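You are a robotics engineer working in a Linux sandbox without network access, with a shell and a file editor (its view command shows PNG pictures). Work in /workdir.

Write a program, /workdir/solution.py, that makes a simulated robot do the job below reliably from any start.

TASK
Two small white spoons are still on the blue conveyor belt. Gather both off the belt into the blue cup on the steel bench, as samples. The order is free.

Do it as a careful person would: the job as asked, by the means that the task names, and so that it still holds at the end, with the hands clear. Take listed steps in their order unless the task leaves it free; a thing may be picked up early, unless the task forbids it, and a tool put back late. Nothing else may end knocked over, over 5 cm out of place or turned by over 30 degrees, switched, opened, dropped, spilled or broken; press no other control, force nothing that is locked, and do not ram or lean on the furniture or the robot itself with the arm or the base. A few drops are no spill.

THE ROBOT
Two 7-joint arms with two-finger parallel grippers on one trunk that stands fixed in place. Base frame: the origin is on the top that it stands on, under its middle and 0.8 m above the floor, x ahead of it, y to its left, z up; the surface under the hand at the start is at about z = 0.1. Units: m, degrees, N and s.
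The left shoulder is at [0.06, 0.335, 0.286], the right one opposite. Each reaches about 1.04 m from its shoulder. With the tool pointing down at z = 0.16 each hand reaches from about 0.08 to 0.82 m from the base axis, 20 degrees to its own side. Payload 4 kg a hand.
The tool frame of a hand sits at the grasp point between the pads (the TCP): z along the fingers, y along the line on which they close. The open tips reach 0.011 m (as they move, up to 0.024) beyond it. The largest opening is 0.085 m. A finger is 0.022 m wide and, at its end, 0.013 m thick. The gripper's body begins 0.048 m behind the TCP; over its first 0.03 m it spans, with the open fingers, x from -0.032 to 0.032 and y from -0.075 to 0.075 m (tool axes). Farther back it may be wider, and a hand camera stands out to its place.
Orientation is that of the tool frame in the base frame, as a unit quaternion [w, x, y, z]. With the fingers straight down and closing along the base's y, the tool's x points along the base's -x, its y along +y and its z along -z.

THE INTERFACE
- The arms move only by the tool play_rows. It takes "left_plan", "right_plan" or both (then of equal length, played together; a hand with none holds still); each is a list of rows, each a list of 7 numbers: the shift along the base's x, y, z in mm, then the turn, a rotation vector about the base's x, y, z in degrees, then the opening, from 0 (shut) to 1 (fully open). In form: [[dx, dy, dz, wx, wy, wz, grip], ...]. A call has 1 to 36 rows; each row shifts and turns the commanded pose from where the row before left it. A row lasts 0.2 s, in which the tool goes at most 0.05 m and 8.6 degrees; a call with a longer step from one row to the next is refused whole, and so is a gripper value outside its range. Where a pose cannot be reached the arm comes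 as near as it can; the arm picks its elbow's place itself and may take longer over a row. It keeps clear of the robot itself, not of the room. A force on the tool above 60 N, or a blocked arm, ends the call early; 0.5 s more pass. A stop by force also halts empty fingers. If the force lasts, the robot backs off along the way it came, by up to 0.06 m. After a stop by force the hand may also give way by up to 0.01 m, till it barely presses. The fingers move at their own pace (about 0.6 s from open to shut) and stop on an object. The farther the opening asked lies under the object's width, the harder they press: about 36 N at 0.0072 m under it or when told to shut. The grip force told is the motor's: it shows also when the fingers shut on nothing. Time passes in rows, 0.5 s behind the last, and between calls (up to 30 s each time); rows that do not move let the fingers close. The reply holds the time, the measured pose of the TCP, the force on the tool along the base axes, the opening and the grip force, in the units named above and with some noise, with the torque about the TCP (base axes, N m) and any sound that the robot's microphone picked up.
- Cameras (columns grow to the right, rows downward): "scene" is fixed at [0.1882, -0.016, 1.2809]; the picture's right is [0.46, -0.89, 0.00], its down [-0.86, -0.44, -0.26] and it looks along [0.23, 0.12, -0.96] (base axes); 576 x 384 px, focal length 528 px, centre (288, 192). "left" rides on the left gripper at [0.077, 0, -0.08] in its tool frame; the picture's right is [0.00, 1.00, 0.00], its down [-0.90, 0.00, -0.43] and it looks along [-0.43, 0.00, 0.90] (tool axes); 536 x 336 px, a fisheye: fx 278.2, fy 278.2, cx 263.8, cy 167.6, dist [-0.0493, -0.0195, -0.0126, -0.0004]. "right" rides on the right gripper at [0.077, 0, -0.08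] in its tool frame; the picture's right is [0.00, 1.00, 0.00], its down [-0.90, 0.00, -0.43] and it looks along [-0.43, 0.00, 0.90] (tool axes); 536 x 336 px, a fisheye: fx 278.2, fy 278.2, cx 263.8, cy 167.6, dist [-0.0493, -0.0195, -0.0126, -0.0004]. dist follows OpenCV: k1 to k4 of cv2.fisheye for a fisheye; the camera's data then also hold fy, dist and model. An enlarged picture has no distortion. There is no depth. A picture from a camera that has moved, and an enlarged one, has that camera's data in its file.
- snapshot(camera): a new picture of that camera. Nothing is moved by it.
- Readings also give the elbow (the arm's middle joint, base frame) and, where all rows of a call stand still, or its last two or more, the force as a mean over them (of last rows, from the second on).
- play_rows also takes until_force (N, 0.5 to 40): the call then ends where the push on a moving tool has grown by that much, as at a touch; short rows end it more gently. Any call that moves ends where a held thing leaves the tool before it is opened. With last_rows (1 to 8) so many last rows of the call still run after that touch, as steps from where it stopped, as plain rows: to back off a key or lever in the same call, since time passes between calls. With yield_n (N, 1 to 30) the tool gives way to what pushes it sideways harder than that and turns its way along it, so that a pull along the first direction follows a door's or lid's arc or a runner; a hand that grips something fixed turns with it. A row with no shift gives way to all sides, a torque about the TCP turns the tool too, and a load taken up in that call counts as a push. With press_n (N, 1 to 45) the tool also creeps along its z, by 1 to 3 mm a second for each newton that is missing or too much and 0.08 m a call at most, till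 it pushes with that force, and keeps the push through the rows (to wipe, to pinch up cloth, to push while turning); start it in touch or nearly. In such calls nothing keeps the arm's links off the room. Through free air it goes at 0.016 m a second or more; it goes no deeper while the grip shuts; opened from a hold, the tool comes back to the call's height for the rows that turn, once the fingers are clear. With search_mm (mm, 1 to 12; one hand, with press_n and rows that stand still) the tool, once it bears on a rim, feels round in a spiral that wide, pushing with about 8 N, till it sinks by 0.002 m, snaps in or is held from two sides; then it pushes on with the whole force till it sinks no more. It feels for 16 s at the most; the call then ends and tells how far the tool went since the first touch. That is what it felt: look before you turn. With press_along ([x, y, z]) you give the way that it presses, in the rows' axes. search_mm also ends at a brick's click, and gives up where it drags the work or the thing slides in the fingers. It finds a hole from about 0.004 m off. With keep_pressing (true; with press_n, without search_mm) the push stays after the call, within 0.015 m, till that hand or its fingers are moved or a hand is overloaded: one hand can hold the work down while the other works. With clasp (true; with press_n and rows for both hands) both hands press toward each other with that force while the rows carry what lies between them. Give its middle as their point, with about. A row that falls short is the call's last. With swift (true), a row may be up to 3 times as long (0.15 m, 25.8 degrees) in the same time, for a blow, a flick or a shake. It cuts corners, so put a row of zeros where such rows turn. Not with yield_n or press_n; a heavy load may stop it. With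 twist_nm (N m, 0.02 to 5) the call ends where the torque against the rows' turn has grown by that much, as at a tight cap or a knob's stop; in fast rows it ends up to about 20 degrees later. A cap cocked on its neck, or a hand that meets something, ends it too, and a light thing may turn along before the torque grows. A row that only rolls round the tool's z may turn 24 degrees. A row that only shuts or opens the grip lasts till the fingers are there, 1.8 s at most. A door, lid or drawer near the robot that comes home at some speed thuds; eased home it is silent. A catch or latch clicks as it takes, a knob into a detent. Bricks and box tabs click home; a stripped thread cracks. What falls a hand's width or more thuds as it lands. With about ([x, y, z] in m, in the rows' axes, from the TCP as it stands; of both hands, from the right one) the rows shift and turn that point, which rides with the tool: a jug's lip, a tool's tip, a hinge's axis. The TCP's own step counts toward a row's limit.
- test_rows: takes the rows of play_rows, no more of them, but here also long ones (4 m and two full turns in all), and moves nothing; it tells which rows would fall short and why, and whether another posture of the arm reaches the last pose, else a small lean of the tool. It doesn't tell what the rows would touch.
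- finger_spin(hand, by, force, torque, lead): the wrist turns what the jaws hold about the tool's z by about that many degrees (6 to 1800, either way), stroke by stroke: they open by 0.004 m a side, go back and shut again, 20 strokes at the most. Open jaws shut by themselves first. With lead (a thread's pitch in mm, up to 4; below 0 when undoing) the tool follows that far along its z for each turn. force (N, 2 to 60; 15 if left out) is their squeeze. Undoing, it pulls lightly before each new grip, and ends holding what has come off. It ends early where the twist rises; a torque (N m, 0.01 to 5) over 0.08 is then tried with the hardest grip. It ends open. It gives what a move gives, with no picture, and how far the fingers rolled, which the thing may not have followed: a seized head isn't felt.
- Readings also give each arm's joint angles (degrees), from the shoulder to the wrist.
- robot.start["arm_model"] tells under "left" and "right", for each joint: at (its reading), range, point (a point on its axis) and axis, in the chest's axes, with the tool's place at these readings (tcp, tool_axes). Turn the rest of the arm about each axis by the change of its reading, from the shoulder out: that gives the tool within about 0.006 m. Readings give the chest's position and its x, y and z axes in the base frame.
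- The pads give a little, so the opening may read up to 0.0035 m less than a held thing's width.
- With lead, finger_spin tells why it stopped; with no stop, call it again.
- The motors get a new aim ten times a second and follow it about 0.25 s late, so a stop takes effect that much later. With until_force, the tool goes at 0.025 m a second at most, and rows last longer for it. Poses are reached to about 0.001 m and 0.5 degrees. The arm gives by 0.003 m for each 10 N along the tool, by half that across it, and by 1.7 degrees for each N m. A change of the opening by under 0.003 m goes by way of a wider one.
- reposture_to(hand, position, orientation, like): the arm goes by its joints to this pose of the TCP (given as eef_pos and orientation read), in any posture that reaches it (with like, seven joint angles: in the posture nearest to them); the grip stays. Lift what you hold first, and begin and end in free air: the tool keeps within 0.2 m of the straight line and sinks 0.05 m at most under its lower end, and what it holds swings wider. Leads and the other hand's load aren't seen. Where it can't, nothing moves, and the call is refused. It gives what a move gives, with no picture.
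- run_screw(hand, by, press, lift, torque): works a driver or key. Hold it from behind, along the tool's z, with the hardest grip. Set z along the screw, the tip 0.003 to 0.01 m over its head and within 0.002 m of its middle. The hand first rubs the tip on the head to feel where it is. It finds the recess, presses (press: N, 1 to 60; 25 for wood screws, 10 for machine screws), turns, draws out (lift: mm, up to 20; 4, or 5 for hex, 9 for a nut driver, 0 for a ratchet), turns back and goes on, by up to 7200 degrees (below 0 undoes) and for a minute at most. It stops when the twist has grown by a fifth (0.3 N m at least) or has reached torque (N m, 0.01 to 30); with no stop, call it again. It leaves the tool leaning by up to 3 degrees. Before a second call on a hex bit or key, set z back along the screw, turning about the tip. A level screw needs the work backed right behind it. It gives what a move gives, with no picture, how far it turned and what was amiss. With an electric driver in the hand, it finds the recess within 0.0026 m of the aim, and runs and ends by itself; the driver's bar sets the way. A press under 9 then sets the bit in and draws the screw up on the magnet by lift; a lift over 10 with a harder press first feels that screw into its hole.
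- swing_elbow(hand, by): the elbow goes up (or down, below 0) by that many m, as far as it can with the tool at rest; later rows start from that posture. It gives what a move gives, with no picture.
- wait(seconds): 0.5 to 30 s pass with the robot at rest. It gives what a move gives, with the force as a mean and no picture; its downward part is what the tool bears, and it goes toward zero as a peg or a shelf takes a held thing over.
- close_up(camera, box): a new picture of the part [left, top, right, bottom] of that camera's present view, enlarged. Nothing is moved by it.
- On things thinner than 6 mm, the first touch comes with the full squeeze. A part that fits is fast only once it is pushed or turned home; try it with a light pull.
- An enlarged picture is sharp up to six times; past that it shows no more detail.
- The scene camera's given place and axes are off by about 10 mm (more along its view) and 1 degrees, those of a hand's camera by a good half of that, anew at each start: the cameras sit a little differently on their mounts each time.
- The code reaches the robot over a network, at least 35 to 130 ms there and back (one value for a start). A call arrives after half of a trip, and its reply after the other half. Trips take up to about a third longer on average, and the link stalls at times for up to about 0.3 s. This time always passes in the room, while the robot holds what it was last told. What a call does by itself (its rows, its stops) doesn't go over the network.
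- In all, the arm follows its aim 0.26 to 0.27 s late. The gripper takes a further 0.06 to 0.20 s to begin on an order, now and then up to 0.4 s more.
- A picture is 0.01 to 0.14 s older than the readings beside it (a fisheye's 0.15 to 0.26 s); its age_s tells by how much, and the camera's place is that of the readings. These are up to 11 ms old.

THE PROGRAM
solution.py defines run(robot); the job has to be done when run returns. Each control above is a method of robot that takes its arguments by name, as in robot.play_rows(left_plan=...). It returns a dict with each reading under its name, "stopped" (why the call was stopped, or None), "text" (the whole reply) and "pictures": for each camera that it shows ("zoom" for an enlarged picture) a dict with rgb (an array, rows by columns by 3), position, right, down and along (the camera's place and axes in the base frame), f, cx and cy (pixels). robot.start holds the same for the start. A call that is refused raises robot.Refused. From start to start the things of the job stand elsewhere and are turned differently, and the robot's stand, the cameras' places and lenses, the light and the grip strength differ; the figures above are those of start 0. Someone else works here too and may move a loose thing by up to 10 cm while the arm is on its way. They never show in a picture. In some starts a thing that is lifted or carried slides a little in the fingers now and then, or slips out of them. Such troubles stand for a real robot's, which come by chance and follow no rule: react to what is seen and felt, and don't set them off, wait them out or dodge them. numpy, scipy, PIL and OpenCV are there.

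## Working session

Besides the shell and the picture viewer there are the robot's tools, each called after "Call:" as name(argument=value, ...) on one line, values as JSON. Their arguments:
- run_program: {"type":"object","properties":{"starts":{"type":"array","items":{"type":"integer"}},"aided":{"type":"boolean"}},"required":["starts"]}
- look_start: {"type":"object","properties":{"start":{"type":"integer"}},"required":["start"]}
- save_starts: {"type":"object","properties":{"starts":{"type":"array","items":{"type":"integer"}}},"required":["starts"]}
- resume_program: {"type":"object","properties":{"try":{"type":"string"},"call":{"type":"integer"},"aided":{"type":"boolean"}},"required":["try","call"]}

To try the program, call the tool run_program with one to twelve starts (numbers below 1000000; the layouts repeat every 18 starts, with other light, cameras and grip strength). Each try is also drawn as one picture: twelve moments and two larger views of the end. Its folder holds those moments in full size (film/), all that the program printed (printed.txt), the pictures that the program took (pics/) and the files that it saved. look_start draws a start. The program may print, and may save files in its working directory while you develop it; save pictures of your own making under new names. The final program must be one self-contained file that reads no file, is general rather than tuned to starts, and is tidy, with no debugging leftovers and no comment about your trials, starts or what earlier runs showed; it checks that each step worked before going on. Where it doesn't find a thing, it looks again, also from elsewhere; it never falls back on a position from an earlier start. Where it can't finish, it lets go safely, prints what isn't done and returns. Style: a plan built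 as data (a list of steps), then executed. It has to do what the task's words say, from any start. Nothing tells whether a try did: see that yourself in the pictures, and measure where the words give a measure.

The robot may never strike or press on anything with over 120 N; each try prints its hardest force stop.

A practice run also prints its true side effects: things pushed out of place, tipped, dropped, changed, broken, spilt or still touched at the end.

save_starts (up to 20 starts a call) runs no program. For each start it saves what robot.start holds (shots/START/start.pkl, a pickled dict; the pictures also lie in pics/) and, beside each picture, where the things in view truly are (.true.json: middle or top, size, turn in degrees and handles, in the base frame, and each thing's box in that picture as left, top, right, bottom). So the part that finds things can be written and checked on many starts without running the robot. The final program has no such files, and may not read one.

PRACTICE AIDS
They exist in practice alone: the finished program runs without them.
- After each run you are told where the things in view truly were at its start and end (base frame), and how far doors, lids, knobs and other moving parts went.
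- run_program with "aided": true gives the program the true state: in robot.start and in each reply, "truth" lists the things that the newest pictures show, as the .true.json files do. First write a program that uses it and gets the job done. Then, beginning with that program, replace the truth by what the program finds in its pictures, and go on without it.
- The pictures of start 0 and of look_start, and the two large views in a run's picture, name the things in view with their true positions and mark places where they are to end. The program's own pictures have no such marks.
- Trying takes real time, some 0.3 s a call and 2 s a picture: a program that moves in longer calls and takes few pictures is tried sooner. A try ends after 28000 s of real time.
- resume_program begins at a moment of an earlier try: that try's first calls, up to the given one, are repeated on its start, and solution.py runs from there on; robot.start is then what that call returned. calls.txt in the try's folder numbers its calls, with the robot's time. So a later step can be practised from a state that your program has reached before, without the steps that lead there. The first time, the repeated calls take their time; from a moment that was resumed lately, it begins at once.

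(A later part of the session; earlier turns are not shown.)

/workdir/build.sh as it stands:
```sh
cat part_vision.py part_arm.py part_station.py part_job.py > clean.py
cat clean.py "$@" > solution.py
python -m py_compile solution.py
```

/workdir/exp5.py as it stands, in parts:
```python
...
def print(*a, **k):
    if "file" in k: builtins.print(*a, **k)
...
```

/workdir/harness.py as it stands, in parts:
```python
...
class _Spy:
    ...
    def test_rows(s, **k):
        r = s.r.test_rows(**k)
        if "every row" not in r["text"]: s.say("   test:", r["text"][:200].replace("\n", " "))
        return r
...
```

Call:
run_program(starts=[117,118,119,120,121,122,123,124,125])

```text
start 117: the program ran to its end; ended at 134 s after 85 calls; force stops 0; side effects: none; picture: runs/020_start117/film.png
truly, at the start (base frame, m): plastic spoon middle [0.588, 0.012, 0.103], turned 22.0 degrees; sample cup middle [0.062, 0.131, 0.028], turned 60.0 degrees; plastic spoon middle [0.507, 0.022, 0.103], turned 110.0 degrees; encoder arm middle [0.381, 0.132, 0.129], turned to -0.0 degrees (shut 0.0, open 100.0); measuring wheel middle [0.365, 0.094, 0.132], turned to -0.0 degrees (shut 0.0, open 360.0); tub lid middle [0.35, 0.405, 0.056], turned -90.0 degrees; catch tray middle [0.304, -0.071, 0.025], turned -90.0 degrees; pressure knob middle [0.55, 0.534, 0.232], turned to 180.0 degrees (shut 0.0, open 180.0); batch tub middle [0.35, 0.405, 0.029], turned -90.0 degrees; scorched spoon middle [0.379, -0.345, 0.007], turned -93.0 degrees; air shut-off valve middle [0.55, 0.6, 0.231], turned to 90.0 degrees (shut 0.0, open 90.0)
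truly, at the end (base frame, m): plastic spoon middle [0.059, 0.132, 0.012], turned 12.0 degrees; sample cup middle [0.062, 0.131, 0.028], turned 60.0 degrees; plastic spoon middle [0.069, 0.134, 0.008], turned 102.0 degrees; air shut-off valve middle [0.55, 0.6, 0.231], turned to 90.0 degrees (shut 0.0, open 90.0); measuring wheel middle [0.365, 0.094, 0.132], turned to -0.0 degrees (shut 0.0, open 360.0); pressure knob middle [0.55, 0.534, 0.232], turned to 180.0 degrees (shut 0.0, open 180.0); encoder arm middle [0.381, 0.132, 0.129], turned to -0.0 degrees (shut 0.0, open 100.0); spray bottle trigger middle [0.567, 0.784, 0.225], turned to -0.0 degrees (shut 0.0, open 20.0); sensor cable middle [0.692, -0.403, 0.14]; catch tray middle [0.304, -0.071, 0.025], turned -90.0 degrees; bench scale middle [0.28, 0.55, 0.021], turned -90.0 degrees; tare key middle [0.212, 0.507, 0.036], slid to -0.0 (shut 0.0, open 0.002); pre-inked stamp middle [0.34, 0.75, 0.038], turned -90.0 degrees; marker pen middle [0.39, 0.67, 0.009], turned -10.0 degrees; tub lid middle [0.35, 0.405, 0.056], turned -90.0 degrees; batch card middle [0.23, 0.725, 0.001], turned -86.0 degrees
truly, parts that move: encoder arm turns from 0 (shut) to 100 (open) degrees: -0 at the start, -0 to -0 on the way, -0 at the end; measuring wheel turns from 0 (shut) to 360 (open) degrees: -0 at the start, -0 to -0 on the way, -0 at the end; pressure knob turns from 0 (shut) to 180 (open) degrees: 180 at the start, 180 to 180 on the way, 180 at the end; air shut-off valve turns from 0 (shut) to 90 (open) degrees: 90 at the start, 90 to 90 on the way, 90 at the end; spray bottle trigger turns from 0 (shut) to 20 (open) degrees: -0 at the start, -0 to -0 on the way, -0 at the end; tare key slides from 0 (shut) to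 2 (open) mm: -0 at the start, -0 to -0 on the way, -0 at the end; front pusher slides from 0 (shut) to 60 (open) mm: 0 at the start, 0 to 0 on the way, 0 at the end
put spoon 2 in the cup: the spoon is no longer where it was
Both spoons are in the cup and the belt is clear.

start 118: the program ran to its end; ended at 194 s after 1787 calls; force stops 0; side effects: none; picture: runs/020_start118/film.png
truly, at the start (base frame, m): plastic spoon middle [0.538, -0.038, 0.103], turned 22.0 degrees; sample cup middle [0.139, 0.217, 0.028], turned 28.0 degrees; plastic spoon middle [0.538, -0.117, 0.103], turned -26.0 degrees; encoder arm middle [0.331, 0.081, 0.129], turned to -0.0 degrees (shut 0.0, open 100.0); measuring wheel middle [0.315, 0.044, 0.132], turned to -0.0 degrees (shut 0.0, open 360.0); pressure knob middle [0.5, 0.484, 0.232], turned to 180.0 degrees (shut 0.0, open 180.0); tub lid middle [0.3, 0.355, 0.056], turned -90.0 degrees; catch tray middle [0.254, -0.121, 0.025], turned -90.0 degrees; air shut-off valve middle [0.5, 0.55, 0.231], turned to 90.0 degrees (shut 0.0, open 90.0); batch tub middle [0.3, 0.355, 0.029], turned -90.0 degrees; sensor cable middle [0.642, -0.453, 0.14]; air hose middle [0.771, 0.325, 0.151]; valve cable middle [0.733, 0.33, 0.088]; scorched spoon middle [0.329, -0.395, 0.007], turned -93.0 degrees; condensate cup middle [0.5, 0.489, 0.035], turned -90.0 degrees
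truly, at the end (base frame, m): plastic spoon middle [0.144, 0.213, 0.007], turned -14.0 degrees; sample cup middle [0.139, 0.217, 0.028], turned 28.0 degrees; plastic spoon middle [0.538, -0.117, 0.103], turned -26.0 degrees; tub lid middle [0.3, 0.355, 0.056], turned -90.0 degrees; batch tub middle [0.3, 0.355, 0.029], turned -90.0 degrees; encoder arm middle [0.331, 0.081, 0.129], turned to -0.0 degrees (shut 0.0, open 100.0); tare key middle [0.162, 0.457, 0.036], slid to -0.0 (shut 0.0, open 0.002); measuring wheel middle [0.315, 0.044, 0.132], turned to -0.0 degrees (shut 0.0, open 360.0); air shut-off valve middle [0.5, 0.55, 0.231], turned to 90.0 degrees (shut 0.0, open 90.0); spray bottle trigger middle [0.518, 0.734, 0.225], turned to -0.0 degrees (shut 0.0, open 20.0); bench scale middle [0.23, 0.5, 0.021], turned -90.0 degrees; pressure knob middle [0.5, 0.484, 0.232], turned to 180.0 degrees (shut 0.0, open 180.0); sample tray middle [0.0, 0.5, 0.006], turned -90.0 degrees; catch tray middle [0.254, -0.121, 0.025], turned -90.0 degrees; pre-inked stamp middle [0.29, 0.7, 0.038], turned -90.0 degrees; spray bottle middle [0.53, 0.7, 0.135], turned -70.0 degrees
truly, parts that move: encoder arm turns from 0 (shut) to 100 (open) degrees: -0 at the start, -0 to -0 on the way, -0 at the end; measuring wheel turns from 0 (shut) to 360 (open) degrees: -0 at the start, -0 to -0 on the way, -0 at the end; pressure knob turns from 0 (shut) to 180 (open) degrees: 180 at the start, 180 to 180 on the way, 180 at the end; air shut-off valve turns from 0 (shut) to 90 (open) degrees: 90 at the start, 90 to 90 on the way, 90 at the end; spray bottle trigger turns from 0 (shut) to 20 (open) degrees: -0 at the start, -0 to -0 on the way, -0 at the end; front pusher slides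 from 0 (shut) to 60 (open) mm: 0 at the start, 0 to 0 on the way, 0 at the end; tare key slides from 0 (shut) to 2 (open) mm: -0 at the start, -0 to -0 on the way, -0 at the end
put spoon 1 in the cup: the hand did not get there (out of reach)
put spoon 1 in the cup: the blue cup was not found
put spoon 1 in the cup: the blue cup was not found
put spoon 1 in the cup: the blue cup was not found
put spoon 1 in the cup: the blue cup was not found
put spoon 1 in the cup: the blue cup was not found
put spoon 1 in the cup: the blue cup was not found
put spoon 1 in the cup: the blue cup was not found
put spoon 1 in the cup: the blue cup was not found
put spoon 1 in the cup: the blue cup was not found
put spoon 1 in the cup: the blue cup was not found
put spoon 1 in the cup: the blue cup was not found
put spoon 1 in the cup: the blue cup was not found
put spoon 1 in the cup: the blue cup was not found
put spoon 1 in the cup: the blue cup was not found
put spoon 1 in the cup: the blue cup was not found
put spoon 1 in the cup: the blue cup was not found
put spoon 1 in the cup: the blue cup was not found
put spoon 1 in the cup: the blue cup was not found
put spoon 1 in the cup: the blue cup was not found
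put spoon 1 in the cup: the blue cup was not found
put spoon 1 in the cup: the blue cup was not found
put spoon 1 in the cup: the blue cup was not found
put spoon 1 in the cup: the blue cup was not found
Not done: put spoon 1 in the cup; put spoon 2 in the cup; see that no spoon is left on the belt

start 119: the program ran to its end; ended at 123 s after 72 calls; force stops 0; side effects: none; picture: runs/020_start119/film.png
truly, at the start (base frame, m): plastic spoon middle [0.538, -0.038, 0.103], turned 22.0 degrees; sample cup middle [0.258, 0.207, 0.028], turned 45.0 degrees; plastic spoon middle [0.454, -0.147, 0.103], turned 113.0 degrees; encoder arm middle [0.331, 0.082, 0.129], turned to -0.0 degrees (shut 0.0, open 100.0); measuring wheel middle [0.315, 0.044, 0.132], turned to -0.0 degrees (shut 0.0, open 360.0); pressure knob middle [0.5, 0.484, 0.232], turned to 180.0 degrees (shut 0.0, open 180.0); tub lid middle [0.3, 0.355, 0.056], turned -90.0 degrees; batch tub middle [0.3, 0.355, 0.029], turned -90.0 degrees; catch tray middle [0.254, -0.121, 0.025], turned -90.0 degrees; air shut-off valve middle [0.5, 0.55, 0.231], turned to 90.0 degrees (shut 0.0, open 90.0); scorched spoon middle [0.329, -0.395, 0.007], turned -93.0 degrees; sensor cable middle [0.642, -0.453, 0.14]; condensate cup middle [0.5, 0.489, 0.035], turned -90.0 degrees; inspection dish middle [0.295, -0.425, 0.008], turned -90.0 degrees; valve cable middle [0.733, 0.33, 0.088]; air hose middle [0.771, 0.325, 0.151]
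truly, at the end (base frame, m): plastic spoon middle [0.252, 0.205, 0.013], turned 0.0 degrees; sample cup middle [0.258, 0.207, 0.028], turned 45.0 degrees; plastic spoon middle [0.259, 0.21, 0.008], turned 93.0 degrees; air shut-off valve middle [0.5, 0.55, 0.231], turned to 90.0 degrees (shut 0.0, open 90.0); pressure knob middle [0.5, 0.484, 0.232], turned to 180.0 degrees (shut 0.0, open 180.0); spray bottle trigger middle [0.517, 0.734, 0.225], turned to -0.0 degrees (shut 0.0, open 20.0); measuring wheel middle [0.315, 0.044, 0.132], turned to -0.0 degrees (shut 0.0, open 360.0); encoder arm middle [0.331, 0.082, 0.129], turned to -0.0 degrees (shut 0.0, open 100.0); sensor cable middle [0.642, -0.453, 0.14]; catch tray middle [0.254, -0.121, 0.025], turned -90.0 degrees; pre-inked stamp middle [0.29, 0.7, 0.038], turned -90.0 degrees; spray bottle middle [0.53, 0.7, 0.135], turned -70.0 degrees; marker pen middle [0.34, 0.62, 0.009], turned -10.0 degrees; sponge middle [0.4, 0.7, 0.016]; bench scale middle [0.23, 0.5, 0.021], turned -90.0 degrees; batch card middle [0.18, 0.675, 0.001], turned -86.0 degrees
truly, parts that move: encoder arm turns from 0 (shut) to 100 (open) degrees: -0 at the start, -0 to -0 on the way, -0 at the end; measuring wheel turns from 0 (shut) to 360 (open) degrees: -0 at the start, -0 to -0 on the way, -0 at the end; pressure knob turns from 0 (shut) to 180 (open) degrees: 180 at the start, 180 to 180 on the way, 180 at the end; air shut-off valve turns from 0 (shut) to 90 (open) degrees: 90 at the start, 90 to 90 on the way, 90 at the end; spray bottle trigger turns from 0 (shut) to 20 (open) degrees: -0 at the start, -0 to -0 on the way, -0 at the end; front pusher slides from 0 (shut) to 60 (open) mm: 0 at the start, 0 to 0 on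 the way, 0 at the end; tare key slides from 0 (shut) to 2 (open) mm: -0 at the start, -0 to -0 on the way, -0 at the end; main switch turns from 0 (shut) to 90 (open) degrees: 90 at the start, 90 to 90 on the way, 90 at the end
Both spoons are in the cup and the belt is clear.

start 120: the program ran to its end; ended at 136 s after 82 calls; force stops 0; side effects: none; picture: runs/020_start120/film.png
truly, at the start (base frame, m): plastic spoon middle [0.588, -0.038, 0.103], turned 22.0 degrees; sample cup middle [0.139, 0.14, 0.028], turned -63.0 degrees; plastic spoon middle [0.618, -0.211, 0.103], turned -156.0 degrees; encoder arm middle [0.381, 0.081, 0.129], turned to -0.0 degrees (shut 0.0, open 100.0); measuring wheel middle [0.365, 0.044, 0.132], turned to -0.0 degrees (shut 0.0, open 360.0); scorched spoon middle [0.379, -0.395, 0.007], turned -93.0 degrees; sensor cable middle [0.692, -0.453, 0.14]; inspection dish middle [0.345, -0.425, 0.008], turned -90.0 degrees; tub lid middle [0.35, 0.355, 0.056], turned -90.0 degrees; main switch middle [0.371, -0.555, 0.082], turned to 90.0 degrees (shut 0.0, open 90.0); catch tray middle [0.304, -0.121, 0.025], turned -90.0 degrees; scorched spoon middle [0.314, -0.456, 0.007], turned 86.0 degrees; pressure knob middle [0.55, 0.484, 0.232], turned to 180.0 degrees (shut 0.0, open 180.0); speed dial middle [0.295, -0.555, 0.083], turned to 0.0 degrees (shut 0.0, open 120.0); batch tub middle [0.35, 0.355, 0.029], turned -90.0 degrees; scrap cup middle [0.225, -0.435, 0.028], turned -90.0 degrees
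truly, at the end (base frame, m): plastic spoon middle [0.146, 0.145, 0.007], turned -11.0 degrees; sample cup middle [0.139, 0.14, 0.028], turned -63.0 degrees; plastic spoon middle [0.143, 0.13, 0.008], turned 179.0 degrees; air shut-off valve middle [0.55, 0.55, 0.231], turned to 90.0 degrees (shut 0.0, open 90.0); measuring wheel middle [0.365, 0.044, 0.132], turned to -0.0 degrees (shut 0.0, open 360.0); encoder arm middle [0.381, 0.081, 0.129], turned to -0.0 degrees (shut 0.0, open 100.0); pressure knob middle [0.55, 0.484, 0.232], turned to 180.0 degrees (shut 0.0, open 180.0); sensor cable middle [0.692, -0.453, 0.14]; catch tray middle [0.304, -0.121, 0.025], turned -90.0 degrees; pre-inked stamp middle [0.34, 0.7, 0.038], turned -90.0 degrees; bench scale middle [0.28, 0.5, 0.021], turned -90.0 degrees; marker pen middle [0.39, 0.62, 0.009], turned -10.0 degrees; batch card middle [0.23, 0.675, 0.001], turned -86.0 degrees; tare key middle [0.212, 0.457, 0.036], slid to -0.0 (shut 0.0, open 0.002); spray bottle middle [0.58, 0.7, 0.135], turned -70.0 degrees; sponge middle [0.45, 0.7, 0.016]
truly, parts that move: encoder arm turns from 0 (shut) to 100 (open) degrees: -0 at the start, -0 to -0 on the way, -0 at the end; measuring wheel turns from 0 (shut) to 360 (open) degrees: -0 at the start, -0 to -0 on the way, -0 at the end; main switch turns from 0 (shut) to 90 (open) degrees: 90 at the start, 90 to 90 on the way, 90 at the end; pressure knob turns from 0 (shut) to 180 (open) degrees: 180 at the start, 180 to 180 on the way, 180 at the end; speed dial turns from 0 (shut) to 120 (open) degrees: 0 at the start, 0 to 0 on the way, 0 at the end; air shut-off valve turns from 0 (shut) to 90 (open) degrees: 90 at the start, 90 to 90 on the way, 90 at the end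; tare key slides from 0 (shut) to 2 (open) mm: -0 at the start, -0 to -0 on the way, -0 at the end; front pusher slides from 0 (shut) to 60 (open) mm: 0 at the start, 0 to 0 on the way, 0 at the end
put spoon 1 in the cup: the spoon is no longer where it was
Both spoons are in the cup and the belt is clear.

start 121: the program ran to its end; ended at 145 s after 84 calls; force stops 0; side effects: none; picture: runs/020_start121/film.png
truly, at the start (base frame, m): plastic spoon middle [0.587, -0.388, 0.103], turned 22.0 degrees; sample cup middle [0.199, 0.011, 0.028], turned -21.0 degrees; plastic spoon middle [0.496, -0.368, 0.103], turned 39.0 degrees; pressure knob middle [0.55, 0.134, 0.232], turned to 180.0 degrees (shut 0.0, open 180.0); measuring wheel middle [0.365, -0.306, 0.132], turned to -0.0 degrees (shut 0.0, open 360.0); encoder arm middle [0.381, -0.269, 0.129], turned to -0.0 degrees (shut 0.0, open 100.0); air shut-off valve middle [0.55, 0.2, 0.231], turned to 90.0 degrees (shut 0.0, open 90.0); catch tray middle [0.304, -0.471, 0.025], turned -90.0 degrees; tub lid middle [0.35, 0.005, 0.056], turned -90.0 degrees; batch tub middle [0.35, 0.005, 0.029], turned -90.0 degrees; condensate cup middle [0.55, 0.139, 0.035], turned -90.0 degrees; bench scale middle [0.28, 0.15, 0.021], turned -90.0 degrees; air hose middle [0.821, -0.025, 0.151]; valve cable middle [0.783, -0.02, 0.088]; tare key middle [0.212, 0.107, 0.036], slid to -0.0 (shut 0.0, open 0.002); scorched spoon middle [0.379, -0.745, 0.007], turned -93.0 degrees
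truly, at the end (base frame, m): plastic spoon middle [0.208, 0.007, 0.007], turned 17.0 degrees; sample cup middle [0.199, 0.011, 0.028], turned -21.0 degrees; plastic spoon middle [0.198, 0.019, 0.011], turned 99.0 degrees; measuring wheel middle [0.365, -0.306, 0.132], turned to -0.0 degrees (shut 0.0, open 360.0); encoder arm middle [0.381, -0.269, 0.129], turned to -0.0 degrees (shut 0.0, open 100.0); sensor cable middle [0.692, -0.803, 0.14]; catch tray middle [0.304, -0.471, 0.025], turned -90.0 degrees; spray bottle trigger middle [0.568, 0.384, 0.225], turned to -0.0 degrees (shut 0.0, open 20.0)
truly, parts that move: pressure knob turns from 0 (shut) to 180 (open) degrees: 180 at the start, 180 to 180 on the way, 180 at the end; measuring wheel turns from 0 (shut) to 360 (open) degrees: -0 at the start, -0 to -0 on the way, -0 at the end; encoder arm turns from 0 (shut) to 100 (open) degrees: -0 at the start, -0 to -0 on the way, -0 at the end; air shut-off valve turns from 0 (shut) to 90 (open) degrees: 90 at the start, 90 to 90 on the way, 90 at the end; tare key slides from 0 (shut) to 2 (open) mm: -0 at the start, -0 to -0 on the way, -0 at the end; spray bottle trigger turns from 0 (shut) to 20 (open) degrees: -0 at the start, -0 to -0 on the way, -0 at the end; front pusher slides from 0 (shut) to 60 (open) mm: 0 at the start, 0 to 0 on the way, 0 at the end
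put spoon 1 in the cup: the spoon is no longer where it was
Both spoons are in the cup and the belt is clear.

start 122: the program ran to its end; ended at 159 s after 114 calls; force stops 0; side effects: none; picture: runs/020_start122/film.png
truly, at the start (base frame, m): plastic spoon middle [0.538, 0.012, 0.103], turned 22.0 degrees; sample cup middle [0.041, 0.16, 0.028], turned -104.0 degrees; plastic spoon middle [0.62, -0.154, 0.103], turned -47.0 degrees; encoder arm middle [0.331, 0.132, 0.129], turned to -0.0 degrees (shut 0.0, open 100.0); measuring wheel middle [0.315, 0.094, 0.132], turned to -0.0 degrees (shut 0.0, open 360.0); tub lid middle [0.3, 0.405, 0.056], turned -90.0 degrees; pressure knob middle [0.5, 0.534, 0.232], turned to 180.0 degrees (shut 0.0, open 180.0); batch tub middle [0.3, 0.405, 0.029], turned -90.0 degrees; sensor cable middle [0.642, -0.403, 0.14]; catch tray middle [0.254, -0.071, 0.025], turned -90.0 degrees; scorched spoon middle [0.329, -0.345, 0.007], turned -93.0 degrees; air shut-off valve middle [0.5, 0.6, 0.231], turned to 90.0 degrees (shut 0.0, open 90.0); inspection dish middle [0.295, -0.375, 0.008], turned -90.0 degrees; valve cable middle [0.733, 0.38, 0.088]; condensate cup middle [0.5, 0.539, 0.035], turned -90.0 degrees; air hose middle [0.771, 0.375, 0.151]
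truly, at the end (base frame, m): plastic spoon middle [0.031, 0.169, 0.008], turned 45.0 degrees; sample cup middle [0.041, 0.16, 0.028], turned -104.0 degrees; plastic spoon middle [0.048, 0.152, 0.007], turned -105.0 degrees; air shut-off valve middle [0.5, 0.6, 0.231], turned to 90.0 degrees (shut 0.0, open 90.0); pressure knob middle [0.5, 0.534, 0.232], turned to 180.0 degrees (shut 0.0, open 180.0); measuring wheel middle [0.315, 0.094, 0.132], turned to -0.0 degrees (shut 0.0, open 360.0); encoder arm middle [0.331, 0.132, 0.129], turned to -0.0 degrees (shut 0.0, open 100.0); catch tray middle [0.254, -0.071, 0.025], turned -90.0 degrees; sensor cable middle [0.642, -0.403, 0.14]; bench scale middle [0.23, 0.55, 0.021], turned -90.0 degrees; pre-inked stamp middle [0.29, 0.75, 0.038], turned -90.0 degrees; spray bottle middle [0.53, 0.75, 0.135], turned -70.0 degrees; marker pen middle [0.34, 0.67, 0.009], turned -10.0 degrees; tub lid middle [0.3, 0.405, 0.056], turned -90.0 degrees; tare key middle [0.162, 0.507, 0.036], slid to -0.0 (shut 0.0, open 0.002); sponge middle [0.4, 0.75, 0.016]
truly, parts that move: encoder arm turns from 0 (shut) to 100 (open) degrees: -0 at the start, -0 to -0 on the way, -0 at the end; measuring wheel turns from 0 (shut) to 360 (open) degrees: -0 at the start, -0 to -0 on the way, -0 at the end; pressure knob turns from 0 (shut) to 180 (open) degrees: 180 at the start, 180 to 180 on the way, 180 at the end; air shut-off valve turns from 0 (shut) to 90 (open) degrees: 90 at the start, 90 to 90 on the way, 90 at the end; tare key slides from 0 (shut) to 2 (open) mm: -0 at the start, -0 to -0 on the way, -0 at the end; front pusher slides from 0 (shut) to 60 (open) mm: 0 at the start, 0 to 0 on the way, 0 at the end
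put spoon 1 in the cup: the spoon slipped out of the fingers
put spoon 2 in the cup: the hand did not get there (out of reach)
Both spoons are in the cup and the belt is clear.

start 123: the program ran to its end; ended at 121 s after 524 calls; force stops 0; side effects: none; picture: runs/020_start123/film.png
truly, at the start (base frame, m): plastic spoon middle [0.538, 0.012, 0.103], turned 22.0 degrees; sample cup middle [0.176, 0.249, 0.028], turned -112.0 degrees; plastic spoon middle [0.569, -0.055, 0.103], turned -80.0 degrees; pressure knob middle [0.5, 0.534, 0.232], turned to 180.0 degrees (shut 0.0, open 180.0); measuring wheel middle [0.315, 0.094, 0.132], turned to -0.0 degrees (shut 0.0, open 360.0); encoder arm middle [0.331, 0.131, 0.129], turned to -0.0 degrees (shut 0.0, open 100.0); air shut-off valve middle [0.5, 0.6, 0.231], turned to 90.0 degrees (shut 0.0, open 90.0); tub lid middle [0.3, 0.405, 0.056], turned -90.0 degrees; catch tray middle [0.254, -0.071, 0.025], turned -90.0 degrees; batch tub middle [0.3, 0.405, 0.029], turned -90.0 degrees; air hose middle [0.771, 0.375, 0.151]; valve cable middle [0.733, 0.38, 0.088]; condensate cup middle [0.5, 0.539, 0.035], turned -90.0 degrees; sensor cable middle [0.811, 0.314, 0.125]; scorched spoon middle [0.329, -0.345, 0.007], turned -93.0 degrees; front pusher middle [0.8, 0.268, 0.072], slid to 0.0 (shut 0.0, open 0.06)
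truly, at the end (base frame, m): plastic spoon middle [0.168, 0.249, 0.013], turned -3.0 degrees; sample cup middle [0.176, 0.249, 0.028], turned -112.0 degrees; plastic spoon middle [0.175, 0.249, 0.008], turned -93.0 degrees; encoder arm middle [0.331, 0.131, 0.129], turned to -0.0 degrees (shut 0.0, open 100.0); tub lid middle [0.3, 0.405, 0.056], turned -90.0 degrees; measuring wheel middle [0.315, 0.094, 0.132], turned to -0.0 degrees (shut 0.0, open 360.0); batch tub middle [0.3, 0.405, 0.029], turned -90.0 degrees; tare key middle [0.162, 0.507, 0.036], slid to -0.0 (shut 0.0, open 0.002); air shut-off valve middle [0.5, 0.6, 0.231], turned to 90.0 degrees (shut 0.0, open 90.0); pressure knob middle [0.5, 0.534, 0.232], turned to 180.0 degrees (shut 0.0, open 180.0); bench scale middle [0.23, 0.55, 0.021], turned -90.0 degrees; spray bottle trigger middle [0.518, 0.784, 0.225], turned to -0.0 degrees (shut 0.0, open 20.0); catch tray middle [0.254, -0.071, 0.025], turned -90.0 degrees; sample tray middle [0.0, 0.55, 0.006], turned -90.0 degrees; pre-inked stamp middle [0.29, 0.75, 0.038], turned -90.0 degrees; marker pen middle [0.34, 0.67, 0.009], turned -10.0 degrees
truly, parts that move: pressure knob turns from 0 (shut) to 180 (open) degrees: 180 at the start, 180 to 180 on the way, 180 at the end; measuring wheel turns from 0 (shut) to 360 (open) degrees: -0 at the start, -0 to -0 on the way, -0 at the end; encoder arm turns from 0 (shut) to 100 (open) degrees: -0 at the start, -0 to -0 on the way, -0 at the end; air shut-off valve turns from 0 (shut) to 90 (open) degrees: 90 at the start, 90 to 90 on the way, 90 at the end; front pusher slides from 0 (shut) to 60 (open) mm: 0 at the start, 0 to 0 on the way, 0 at the end; spray bottle trigger turns from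 0 (shut) to 20 (open) degrees: -0 at the start, -0 to -0 on the way, -0 at the end; tare key slides from 0 (shut) to 2 (open) mm: -0 at the start, -0 to -0 on the way, -0 at the end
looking from where the hand stopped, as the hand did not get there (out of reach)
see that no spoon is left on the belt: no spoon was found outside the cup
see that no spoon is left on the belt: the blue cup was not found
see that no spoon is left on the belt: the blue cup was not found
see that no spoon is left on the belt: the blue cup was not found
Not done: see that no spoon is left on the belt

start 124: the program ran to its end; ended at 140 s after 87 calls; force stops 0; side effects: none; picture: runs/020_start124/film.png
truly, at the start (base frame, m): plastic spoon middle [0.538, 0.012, 0.103], turned 22.0 degrees; sample cup middle [0.188, 0.242, 0.028], turned -67.0 degrees; plastic spoon middle [0.548, -0.098, 0.103], turned -29.0 degrees; encoder arm middle [0.331, 0.132, 0.129], turned to -0.0 degrees (shut 0.0, open 100.0); measuring wheel middle [0.315, 0.094, 0.132], turned to -0.0 degrees (shut 0.0, open 360.0); catch tray middle [0.254, -0.071, 0.025], turned -90.0 degrees; pressure knob middle [0.5, 0.534, 0.232], turned to 180.0 degrees (shut 0.0, open 180.0); tub lid middle [0.3, 0.405, 0.056], turned -90.0 degrees; sensor cable middle [0.642, -0.403, 0.14]; batch tub middle [0.3, 0.405, 0.029], turned -90.0 degrees; scorched spoon middle [0.329, -0.345, 0.007], turned -93.0 degrees; air shut-off valve middle [0.5, 0.6, 0.231], turned to 90.0 degrees (shut 0.0, open 90.0); inspection dish middle [0.295, -0.375, 0.008], turned -90.0 degrees
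truly, at the end (base frame, m): plastic spoon middle [0.19, 0.244, 0.007], turned 2.0 degrees; sample cup middle [0.188, 0.242, 0.028], turned -67.0 degrees; plastic spoon middle [0.186, 0.234, 0.011], turned -79.0 degrees; air shut-off valve middle [0.5, 0.6, 0.231], turned to 90.0 degrees (shut 0.0, open 90.0); pressure knob middle [0.5, 0.534, 0.232], turned to 180.0 degrees (shut 0.0, open 180.0); measuring wheel middle [0.315, 0.094, 0.132], turned to -0.0 degrees (shut 0.0, open 360.0); encoder arm middle [0.331, 0.132, 0.129], turned to -0.0 degrees (shut 0.0, open 100.0); spray bottle trigger middle [0.517, 0.784, 0.225], turned to -0.0 degrees (shut 0.0, open 20.0); catch tray middle [0.254, -0.071, 0.025], turned -90.0 degrees; sensor cable middle [0.642, -0.403, 0.14]; bench scale middle [0.23, 0.55, 0.021], turned -90.0 degrees; spray bottle middle [0.53, 0.75, 0.135], turned -70.0 degrees; pre-inked stamp middle [0.29, 0.75, 0.038], turned -90.0 degrees; marker pen middle [0.34, 0.67, 0.009], turned -10.0 degrees; tub lid middle [0.3, 0.405, 0.056], turned -90.0 degrees; tare key middle [0.162, 0.507, 0.036], slid to -0.0 (shut 0.0, open 0.002)
truly, parts that move: encoder arm turns from 0 (shut) to 100 (open) degrees: -0 at the start, -0 to -0 on the way, -0 at the end; measuring wheel turns from 0 (shut) to 360 (open) degrees: -0 at the start, -0 to -0 on the way, -0 at the end; pressure knob turns from 0 (shut) to 180 (open) degrees: 180 at the start, 180 to 180 on the way, 180 at the end; air shut-off valve turns from 0 (shut) to 90 (open) degrees: 90 at the start, 90 to 90 on the way, 90 at the end; spray bottle trigger turns from 0 (shut) to 20 (open) degrees: -0 at the start, -0 to -0 on the way, -0 at the end; tare key slides from 0 (shut) to 2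 (open) mm: -0 at the start, -0 to -0 on the way, -0 at the end; front pusher slides from 0 (shut) to 60 (open) mm: 0 at the start, 0 to 0 on the way, 0 at the end
put spoon 1 in the cup: the spoon is no longer where it was
Both spoons are in the cup and the belt is clear.

start 125: the program ran to its end; ended at 120 s after 72 calls; force stops 0; side effects: none; picture: runs/020_start125/film.png
truly, at the start (base frame, m): plastic spoon middle [0.538, -0.038, 0.103], turned 22.0 degrees; sample cup middle [0.098, 0.189, 0.028], turned -168.0 degrees; plastic spoon middle [0.412, -0.097, 0.103], turned 144.0 degrees; encoder arm middle [0.331, 0.082, 0.129], turned to -0.0 degrees (shut 0.0, open 100.0); measuring wheel middle [0.315, 0.044, 0.132], turned to -0.0 degrees (shut 0.0, open 360.0); pressure knob middle [0.5, 0.484, 0.232], turned to 180.0 degrees (shut 0.0, open 180.0); tub lid middle [0.3, 0.355, 0.056], turned -90.0 degrees; air shut-off valve middle [0.5, 0.55, 0.231], turned to 90.0 degrees (shut 0.0, open 90.0); batch tub middle [0.3, 0.355, 0.029], turned -90.0 degrees; catch tray middle [0.254, -0.121, 0.025], turned -90.0 degrees; condensate cup middle [0.5, 0.489, 0.035], turned -90.0 degrees; sensor cable middle [0.642, -0.453, 0.14]; air hose middle [0.771, 0.325, 0.151]; valve cable middle [0.733, 0.33, 0.088]; scorched spoon middle [0.329, -0.395, 0.007], turned -93.0 degrees
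truly, at the end (base frame, m): plastic spoon middle [0.101, 0.181, 0.007], turned -21.0 degrees; sample cup middle [0.098, 0.189, 0.028], turned -168.0 degrees; plastic spoon middle [0.096, 0.2, 0.007], turned -4.0 degrees; air shut-off valve middle [0.5, 0.55, 0.231], turned to 90.0 degrees (shut 0.0, open 90.0); pressure knob middle [0.5, 0.484, 0.232], turned to 180.0 degrees (shut 0.0, open 180.0); spray bottle trigger middle [0.517, 0.734, 0.225], turned to -0.0 degrees (shut 0.0, open 20.0); measuring wheel middle [0.315, 0.044, 0.132], turned to -0.0 degrees (shut 0.0, open 360.0); encoder arm middle [0.331, 0.082, 0.129], turned to -0.0 degrees (shut 0.0, open 100.0); sensor cable middle [0.642, -0.453, 0.14]; catch tray middle [0.254, -0.121, 0.025], turned -90.0 degrees; pre-inked stamp middle [0.29, 0.7, 0.038], turned -90.0 degrees; spray bottle middle [0.53, 0.7, 0.135], turned -70.0 degrees; marker pen middle [0.34, 0.62, 0.009], turned -10.0 degrees; sponge middle [0.4, 0.7, 0.016]; bench scale middle [0.23, 0.5, 0.021], turned -90.0 degrees; batch card middle [0.18, 0.675, 0.001], turned -86.0 degrees
truly, parts that move: encoder arm turns from 0 (shut) to 100 (open) degrees: -0 at the start, -0 to -0 on the way, -0 at the end; measuring wheel turns from 0 (shut) to 360 (open) degrees: -0 at the start, -0 to -0 on the way, -0 at the end; pressure knob turns from 0 (shut) to 180 (open) degrees: 180 at the start, 180 to 180 on the way, 180 at the end; air shut-off valve turns from 0 (shut) to 90 (open) degrees: 90 at the start, 90 to 90 on the way, 90 at the end; spray bottle trigger turns from 0 (shut) to 20 (open) degrees: -0 at the start, -0 to -0 on the way, -0 at the end; front pusher slides from 0 (shut) to 60 (open) mm: 0 at the start, 0 to 0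 on the way, 0 at the end; tare key slides from 0 (shut) to 2 (open) mm: -0 at the start, -0 to -0 on the way, -0 at the end
Both spoons are in the cup and the belt is clear.
```

View /workdir/runs/019_start109/film.png

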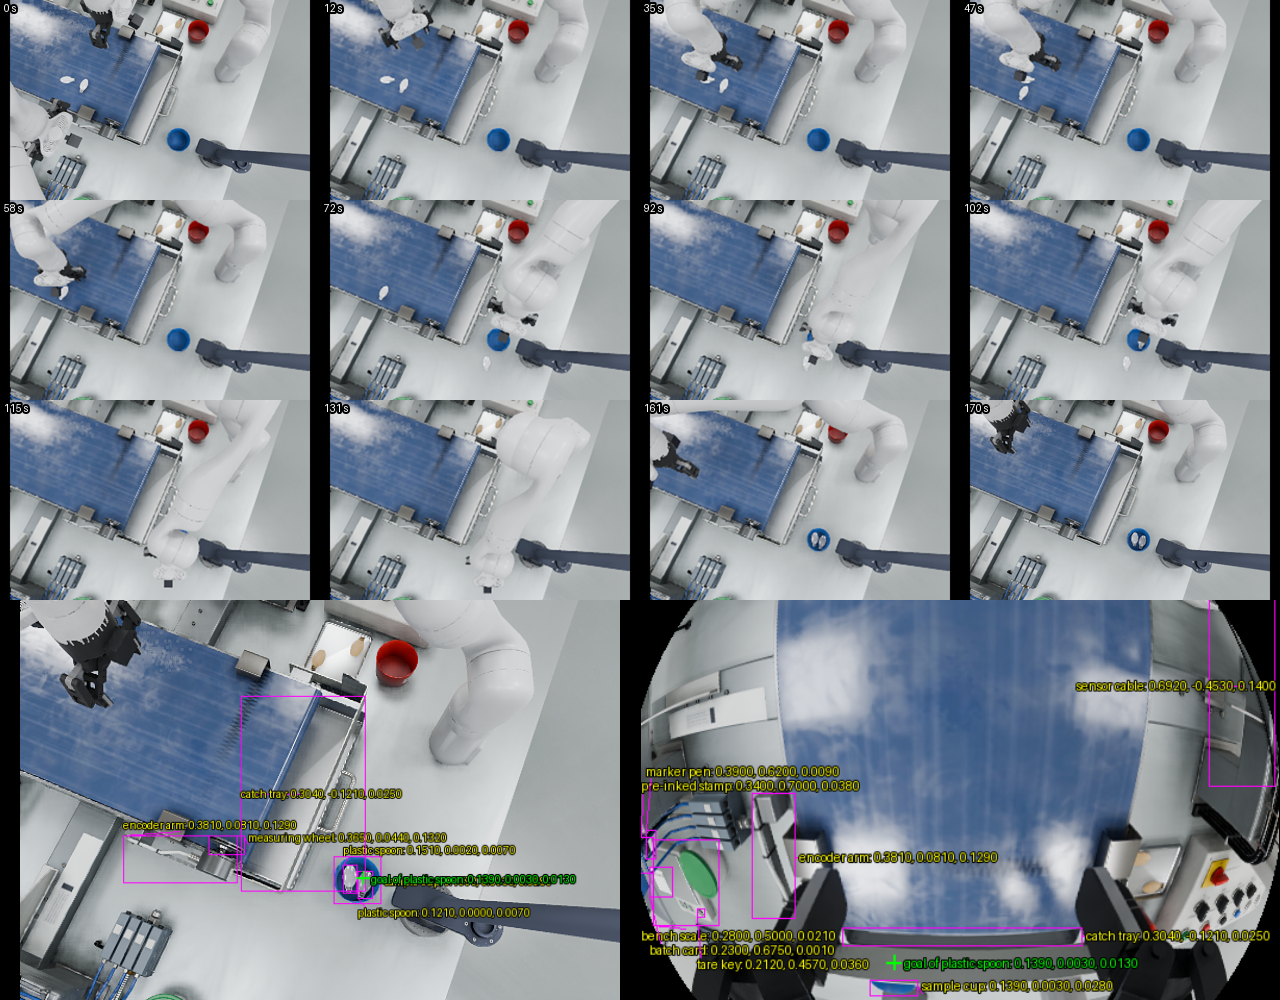

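```bash
cd /workdir && ls runs/020_start118 runs/020_start118/pics | head -40; head -c 600 runs/020_start118/calls.txt; echo; sed -n 30,62p runs/020_start118/calls.txt | cut -c1-260
```

```text
runs/020_start118:
calls.txt
film
film.png
pics
printed.txt
solution.py

runs/020_start118/pics:
000_left.json
000_left.png
000_right.json
000_right.png
000_scene.json
000_scene.png
003_scene.json
003_scene.png
006_right.json
006_right.png
010_right.json
010_right.png
014_right.json
014_right.png
015_scene.json
015_scene.png
018_right.json
018_right.png
022_right.json
022_right.png
025_right.json
025_right.png
030_right.json
030_right.png
040_right.json
040_right.png
042_right.json
042_right.png
056_scene.json
056_scene.png
1053_scene.json
1 0.1 s test_rows
2 3.5 s play_rows
3 3.5 s snapshot
4 4.9 s test_rows
5 7.5 s play_rows
6 7.6 s snapshot
7 12.4 s test_rows
8 15.4 s play_rows
9 15.4 s snapshot
10 19.7 s test_rows
11 23.4 s play_rows
12 23.5 s snapshot
13 26.3 s snapshot
14 26.5 s test_rows
15 30.5 s play_rows
16 30.6 s snapshot
17 30.7 s test_rows
18 32.4 s play_rows
19 32.5 s snapshot
20 32.6 s test_rows
21 36.0 s play_rows
22 36.1 s snapshot
23 37.0 s test_rows
24 40.4 s play_rows
25 43.1 s play_rows
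26 43.2 s snapshot
27 45.4 s play_rows
28 46.5 s play_rows
29 48.1 s play_rows
30 49.5 s play_rows
31 49.6 s test_rows
32 4
30 49.5 s play_rows
31 49.6 s test_rows
32 49.7 s test_rows
33 53.8 s play_rows
34 53.9 s snapshot
35 55.3 s play_rows
36 55.4 s snapshot
37 56.8 s play_rows
38 57.6 s play_rows
39 57.7 s test_rows
40 57.8 s test_rows
41 57.8 s test_rows
42 57.9 s test_rows
43 57.9 s test_rows
44 58.0 s test_rows
45 58.1 s test_rows
46 58.1 s test_rows
47 58.2 s test_rows
48 58.3 s test_rows
49 58.4 s test_rows
50 58.4 s snapshot
51 58.6 s test_rows
52 58.7 s test_rows
53 58.8 s test_rows
54 58.8 s test_rows
55 58.9 s test_rows
56 59.0 s test_rows
57 59.0 s test_rows
58 59.1 s test_rows
59 59.2 s test_rows
60 59.2 s test_rows
61 59.3 s test_rows
62 59.4 s test_rows
```

View /workdir/runs/020_start118/film.png

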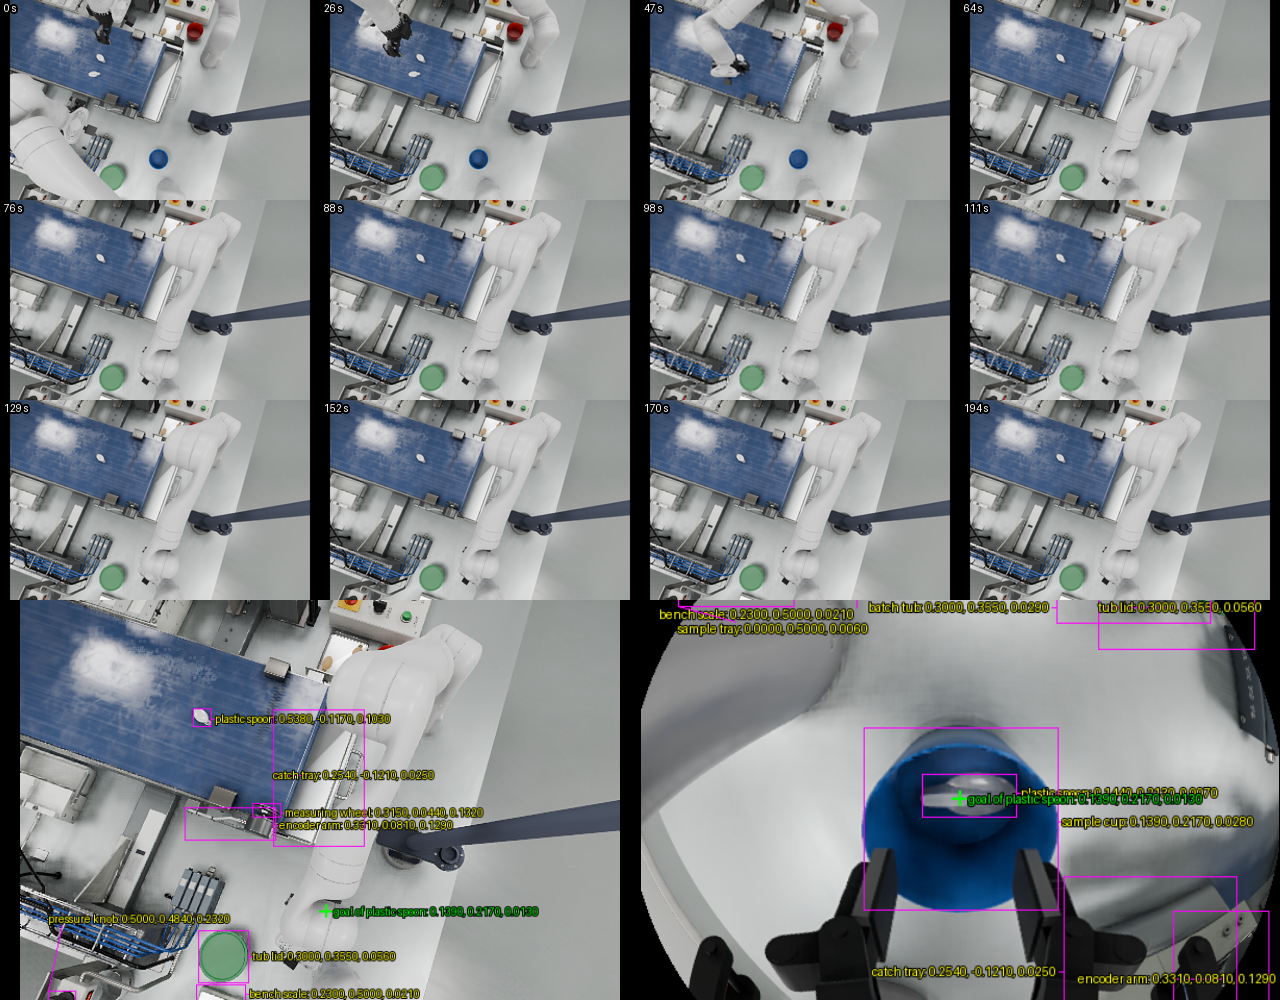

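View /workdir/runs/020_start123/film.png

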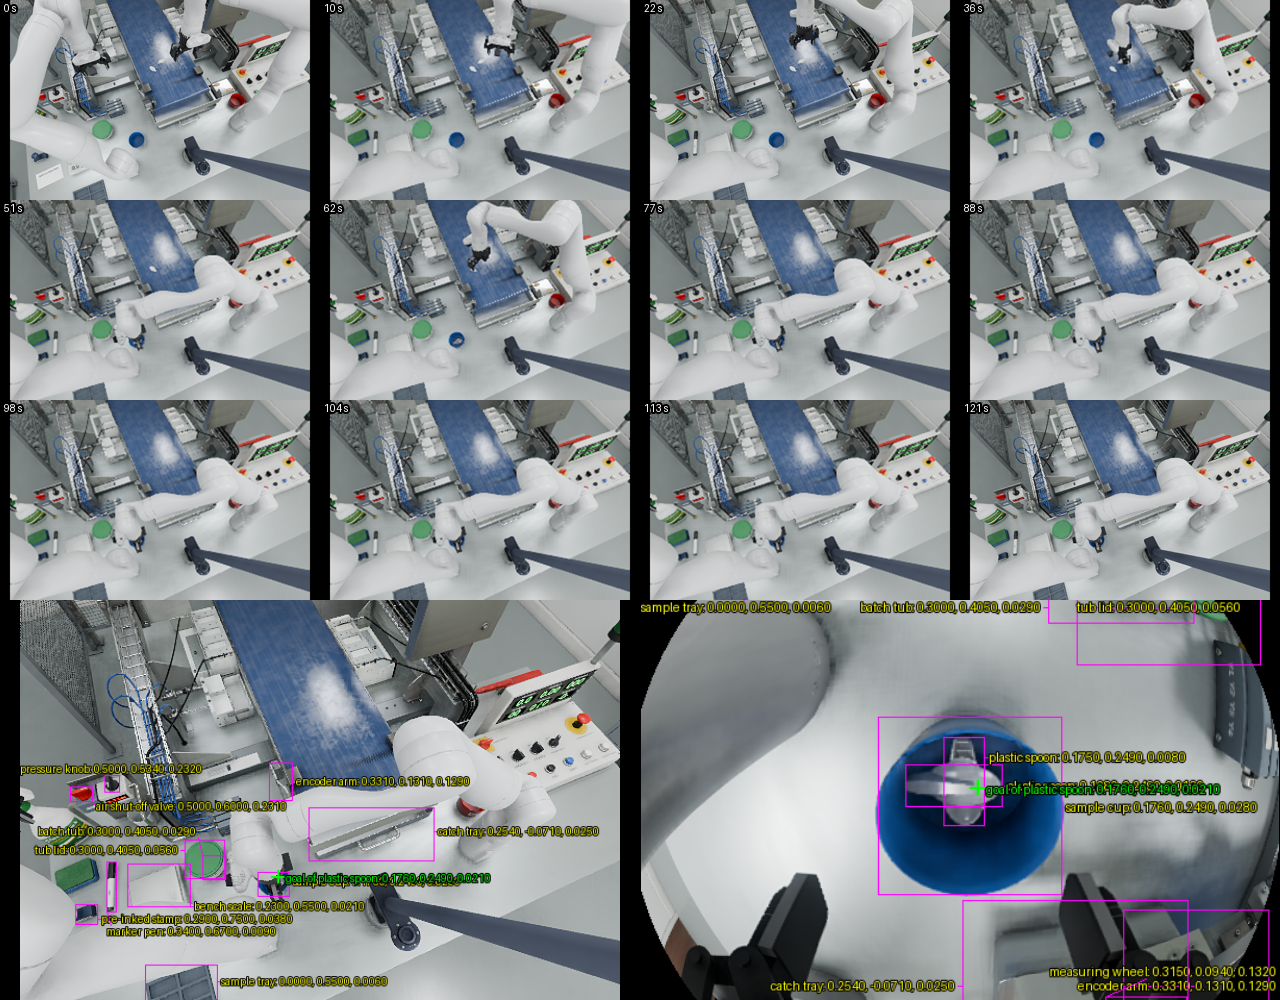

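```bash
cd /workdir && cat > exp6.py <<'E'

def run(robot):
    np.set_printoptions(precision=4, suppress=True, linewidth=200)
    r = robot.wait(seconds=0.5)
    for k in ("right_eef_pos","right_orientation","right_joint angles","right_elbow","left_eef_pos","left_joint angles","left_elbow","right_width"): print(k, r.get(k))
    print(robot.start["text"][:900])
    g = r["right_width"]/0.085
    def t(name, rows):
        print(name, robot.test_rows(right_plan=[[*x, g] for x in rows])["text"][:230].replace("\n"," "))
    t("still", [[0]*6])
    t("up", [[0,0,10,0,0,0]]*10)
    t("up+x", [[10,0,10,0,0,0]]*10)
    t("up-y", [[0,-10,10,0,0,0]]*10)
    t("up+x-y", [[7,-7,10,0,0,0]]*10)
    t("+x-y", [[7,-7,0,0,0,0]]*10)
    t("turn+", [[0,0,0,0,0,5]]*10)
    t("turn-", [[0,0,0,0,0,-5]]*10)
    t("lean", [[0,0,0,2,2,0]]*10)
E
sh build.sh exp6.py; sed -n 50,75p runs/020_start123/calls.txt | tr '\n' ';'
```

```text
50 73.4 s play_rows;51 73.5 s test_rows;52 77.1 s play_rows;53 77.1 s snapshot;54 79.5 s play_rows;55 79.6 s snapshot;56 81.2 s play_rows;57 82.6 s play_rows;58 82.7 s test_rows;59 82.8 s test_rows;60 82.8 s test_rows;61 82.9 s test_rows;62 84.2 s play_rows;63 84.3 s snapshot;64 86.2 s test_rows;65 86.2 s test_rows;66 86.3 s test_rows;67 86.4 s test_rows;68 86.4 s test_rows;69 86.5 s test_rows;70 86.6 s test_rows;71 86.7 s test_rows;72 86.7 s test_rows;73 86.8 s test_rows;74 86.9 s test_rows;75 87.0 s test_rows;
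```

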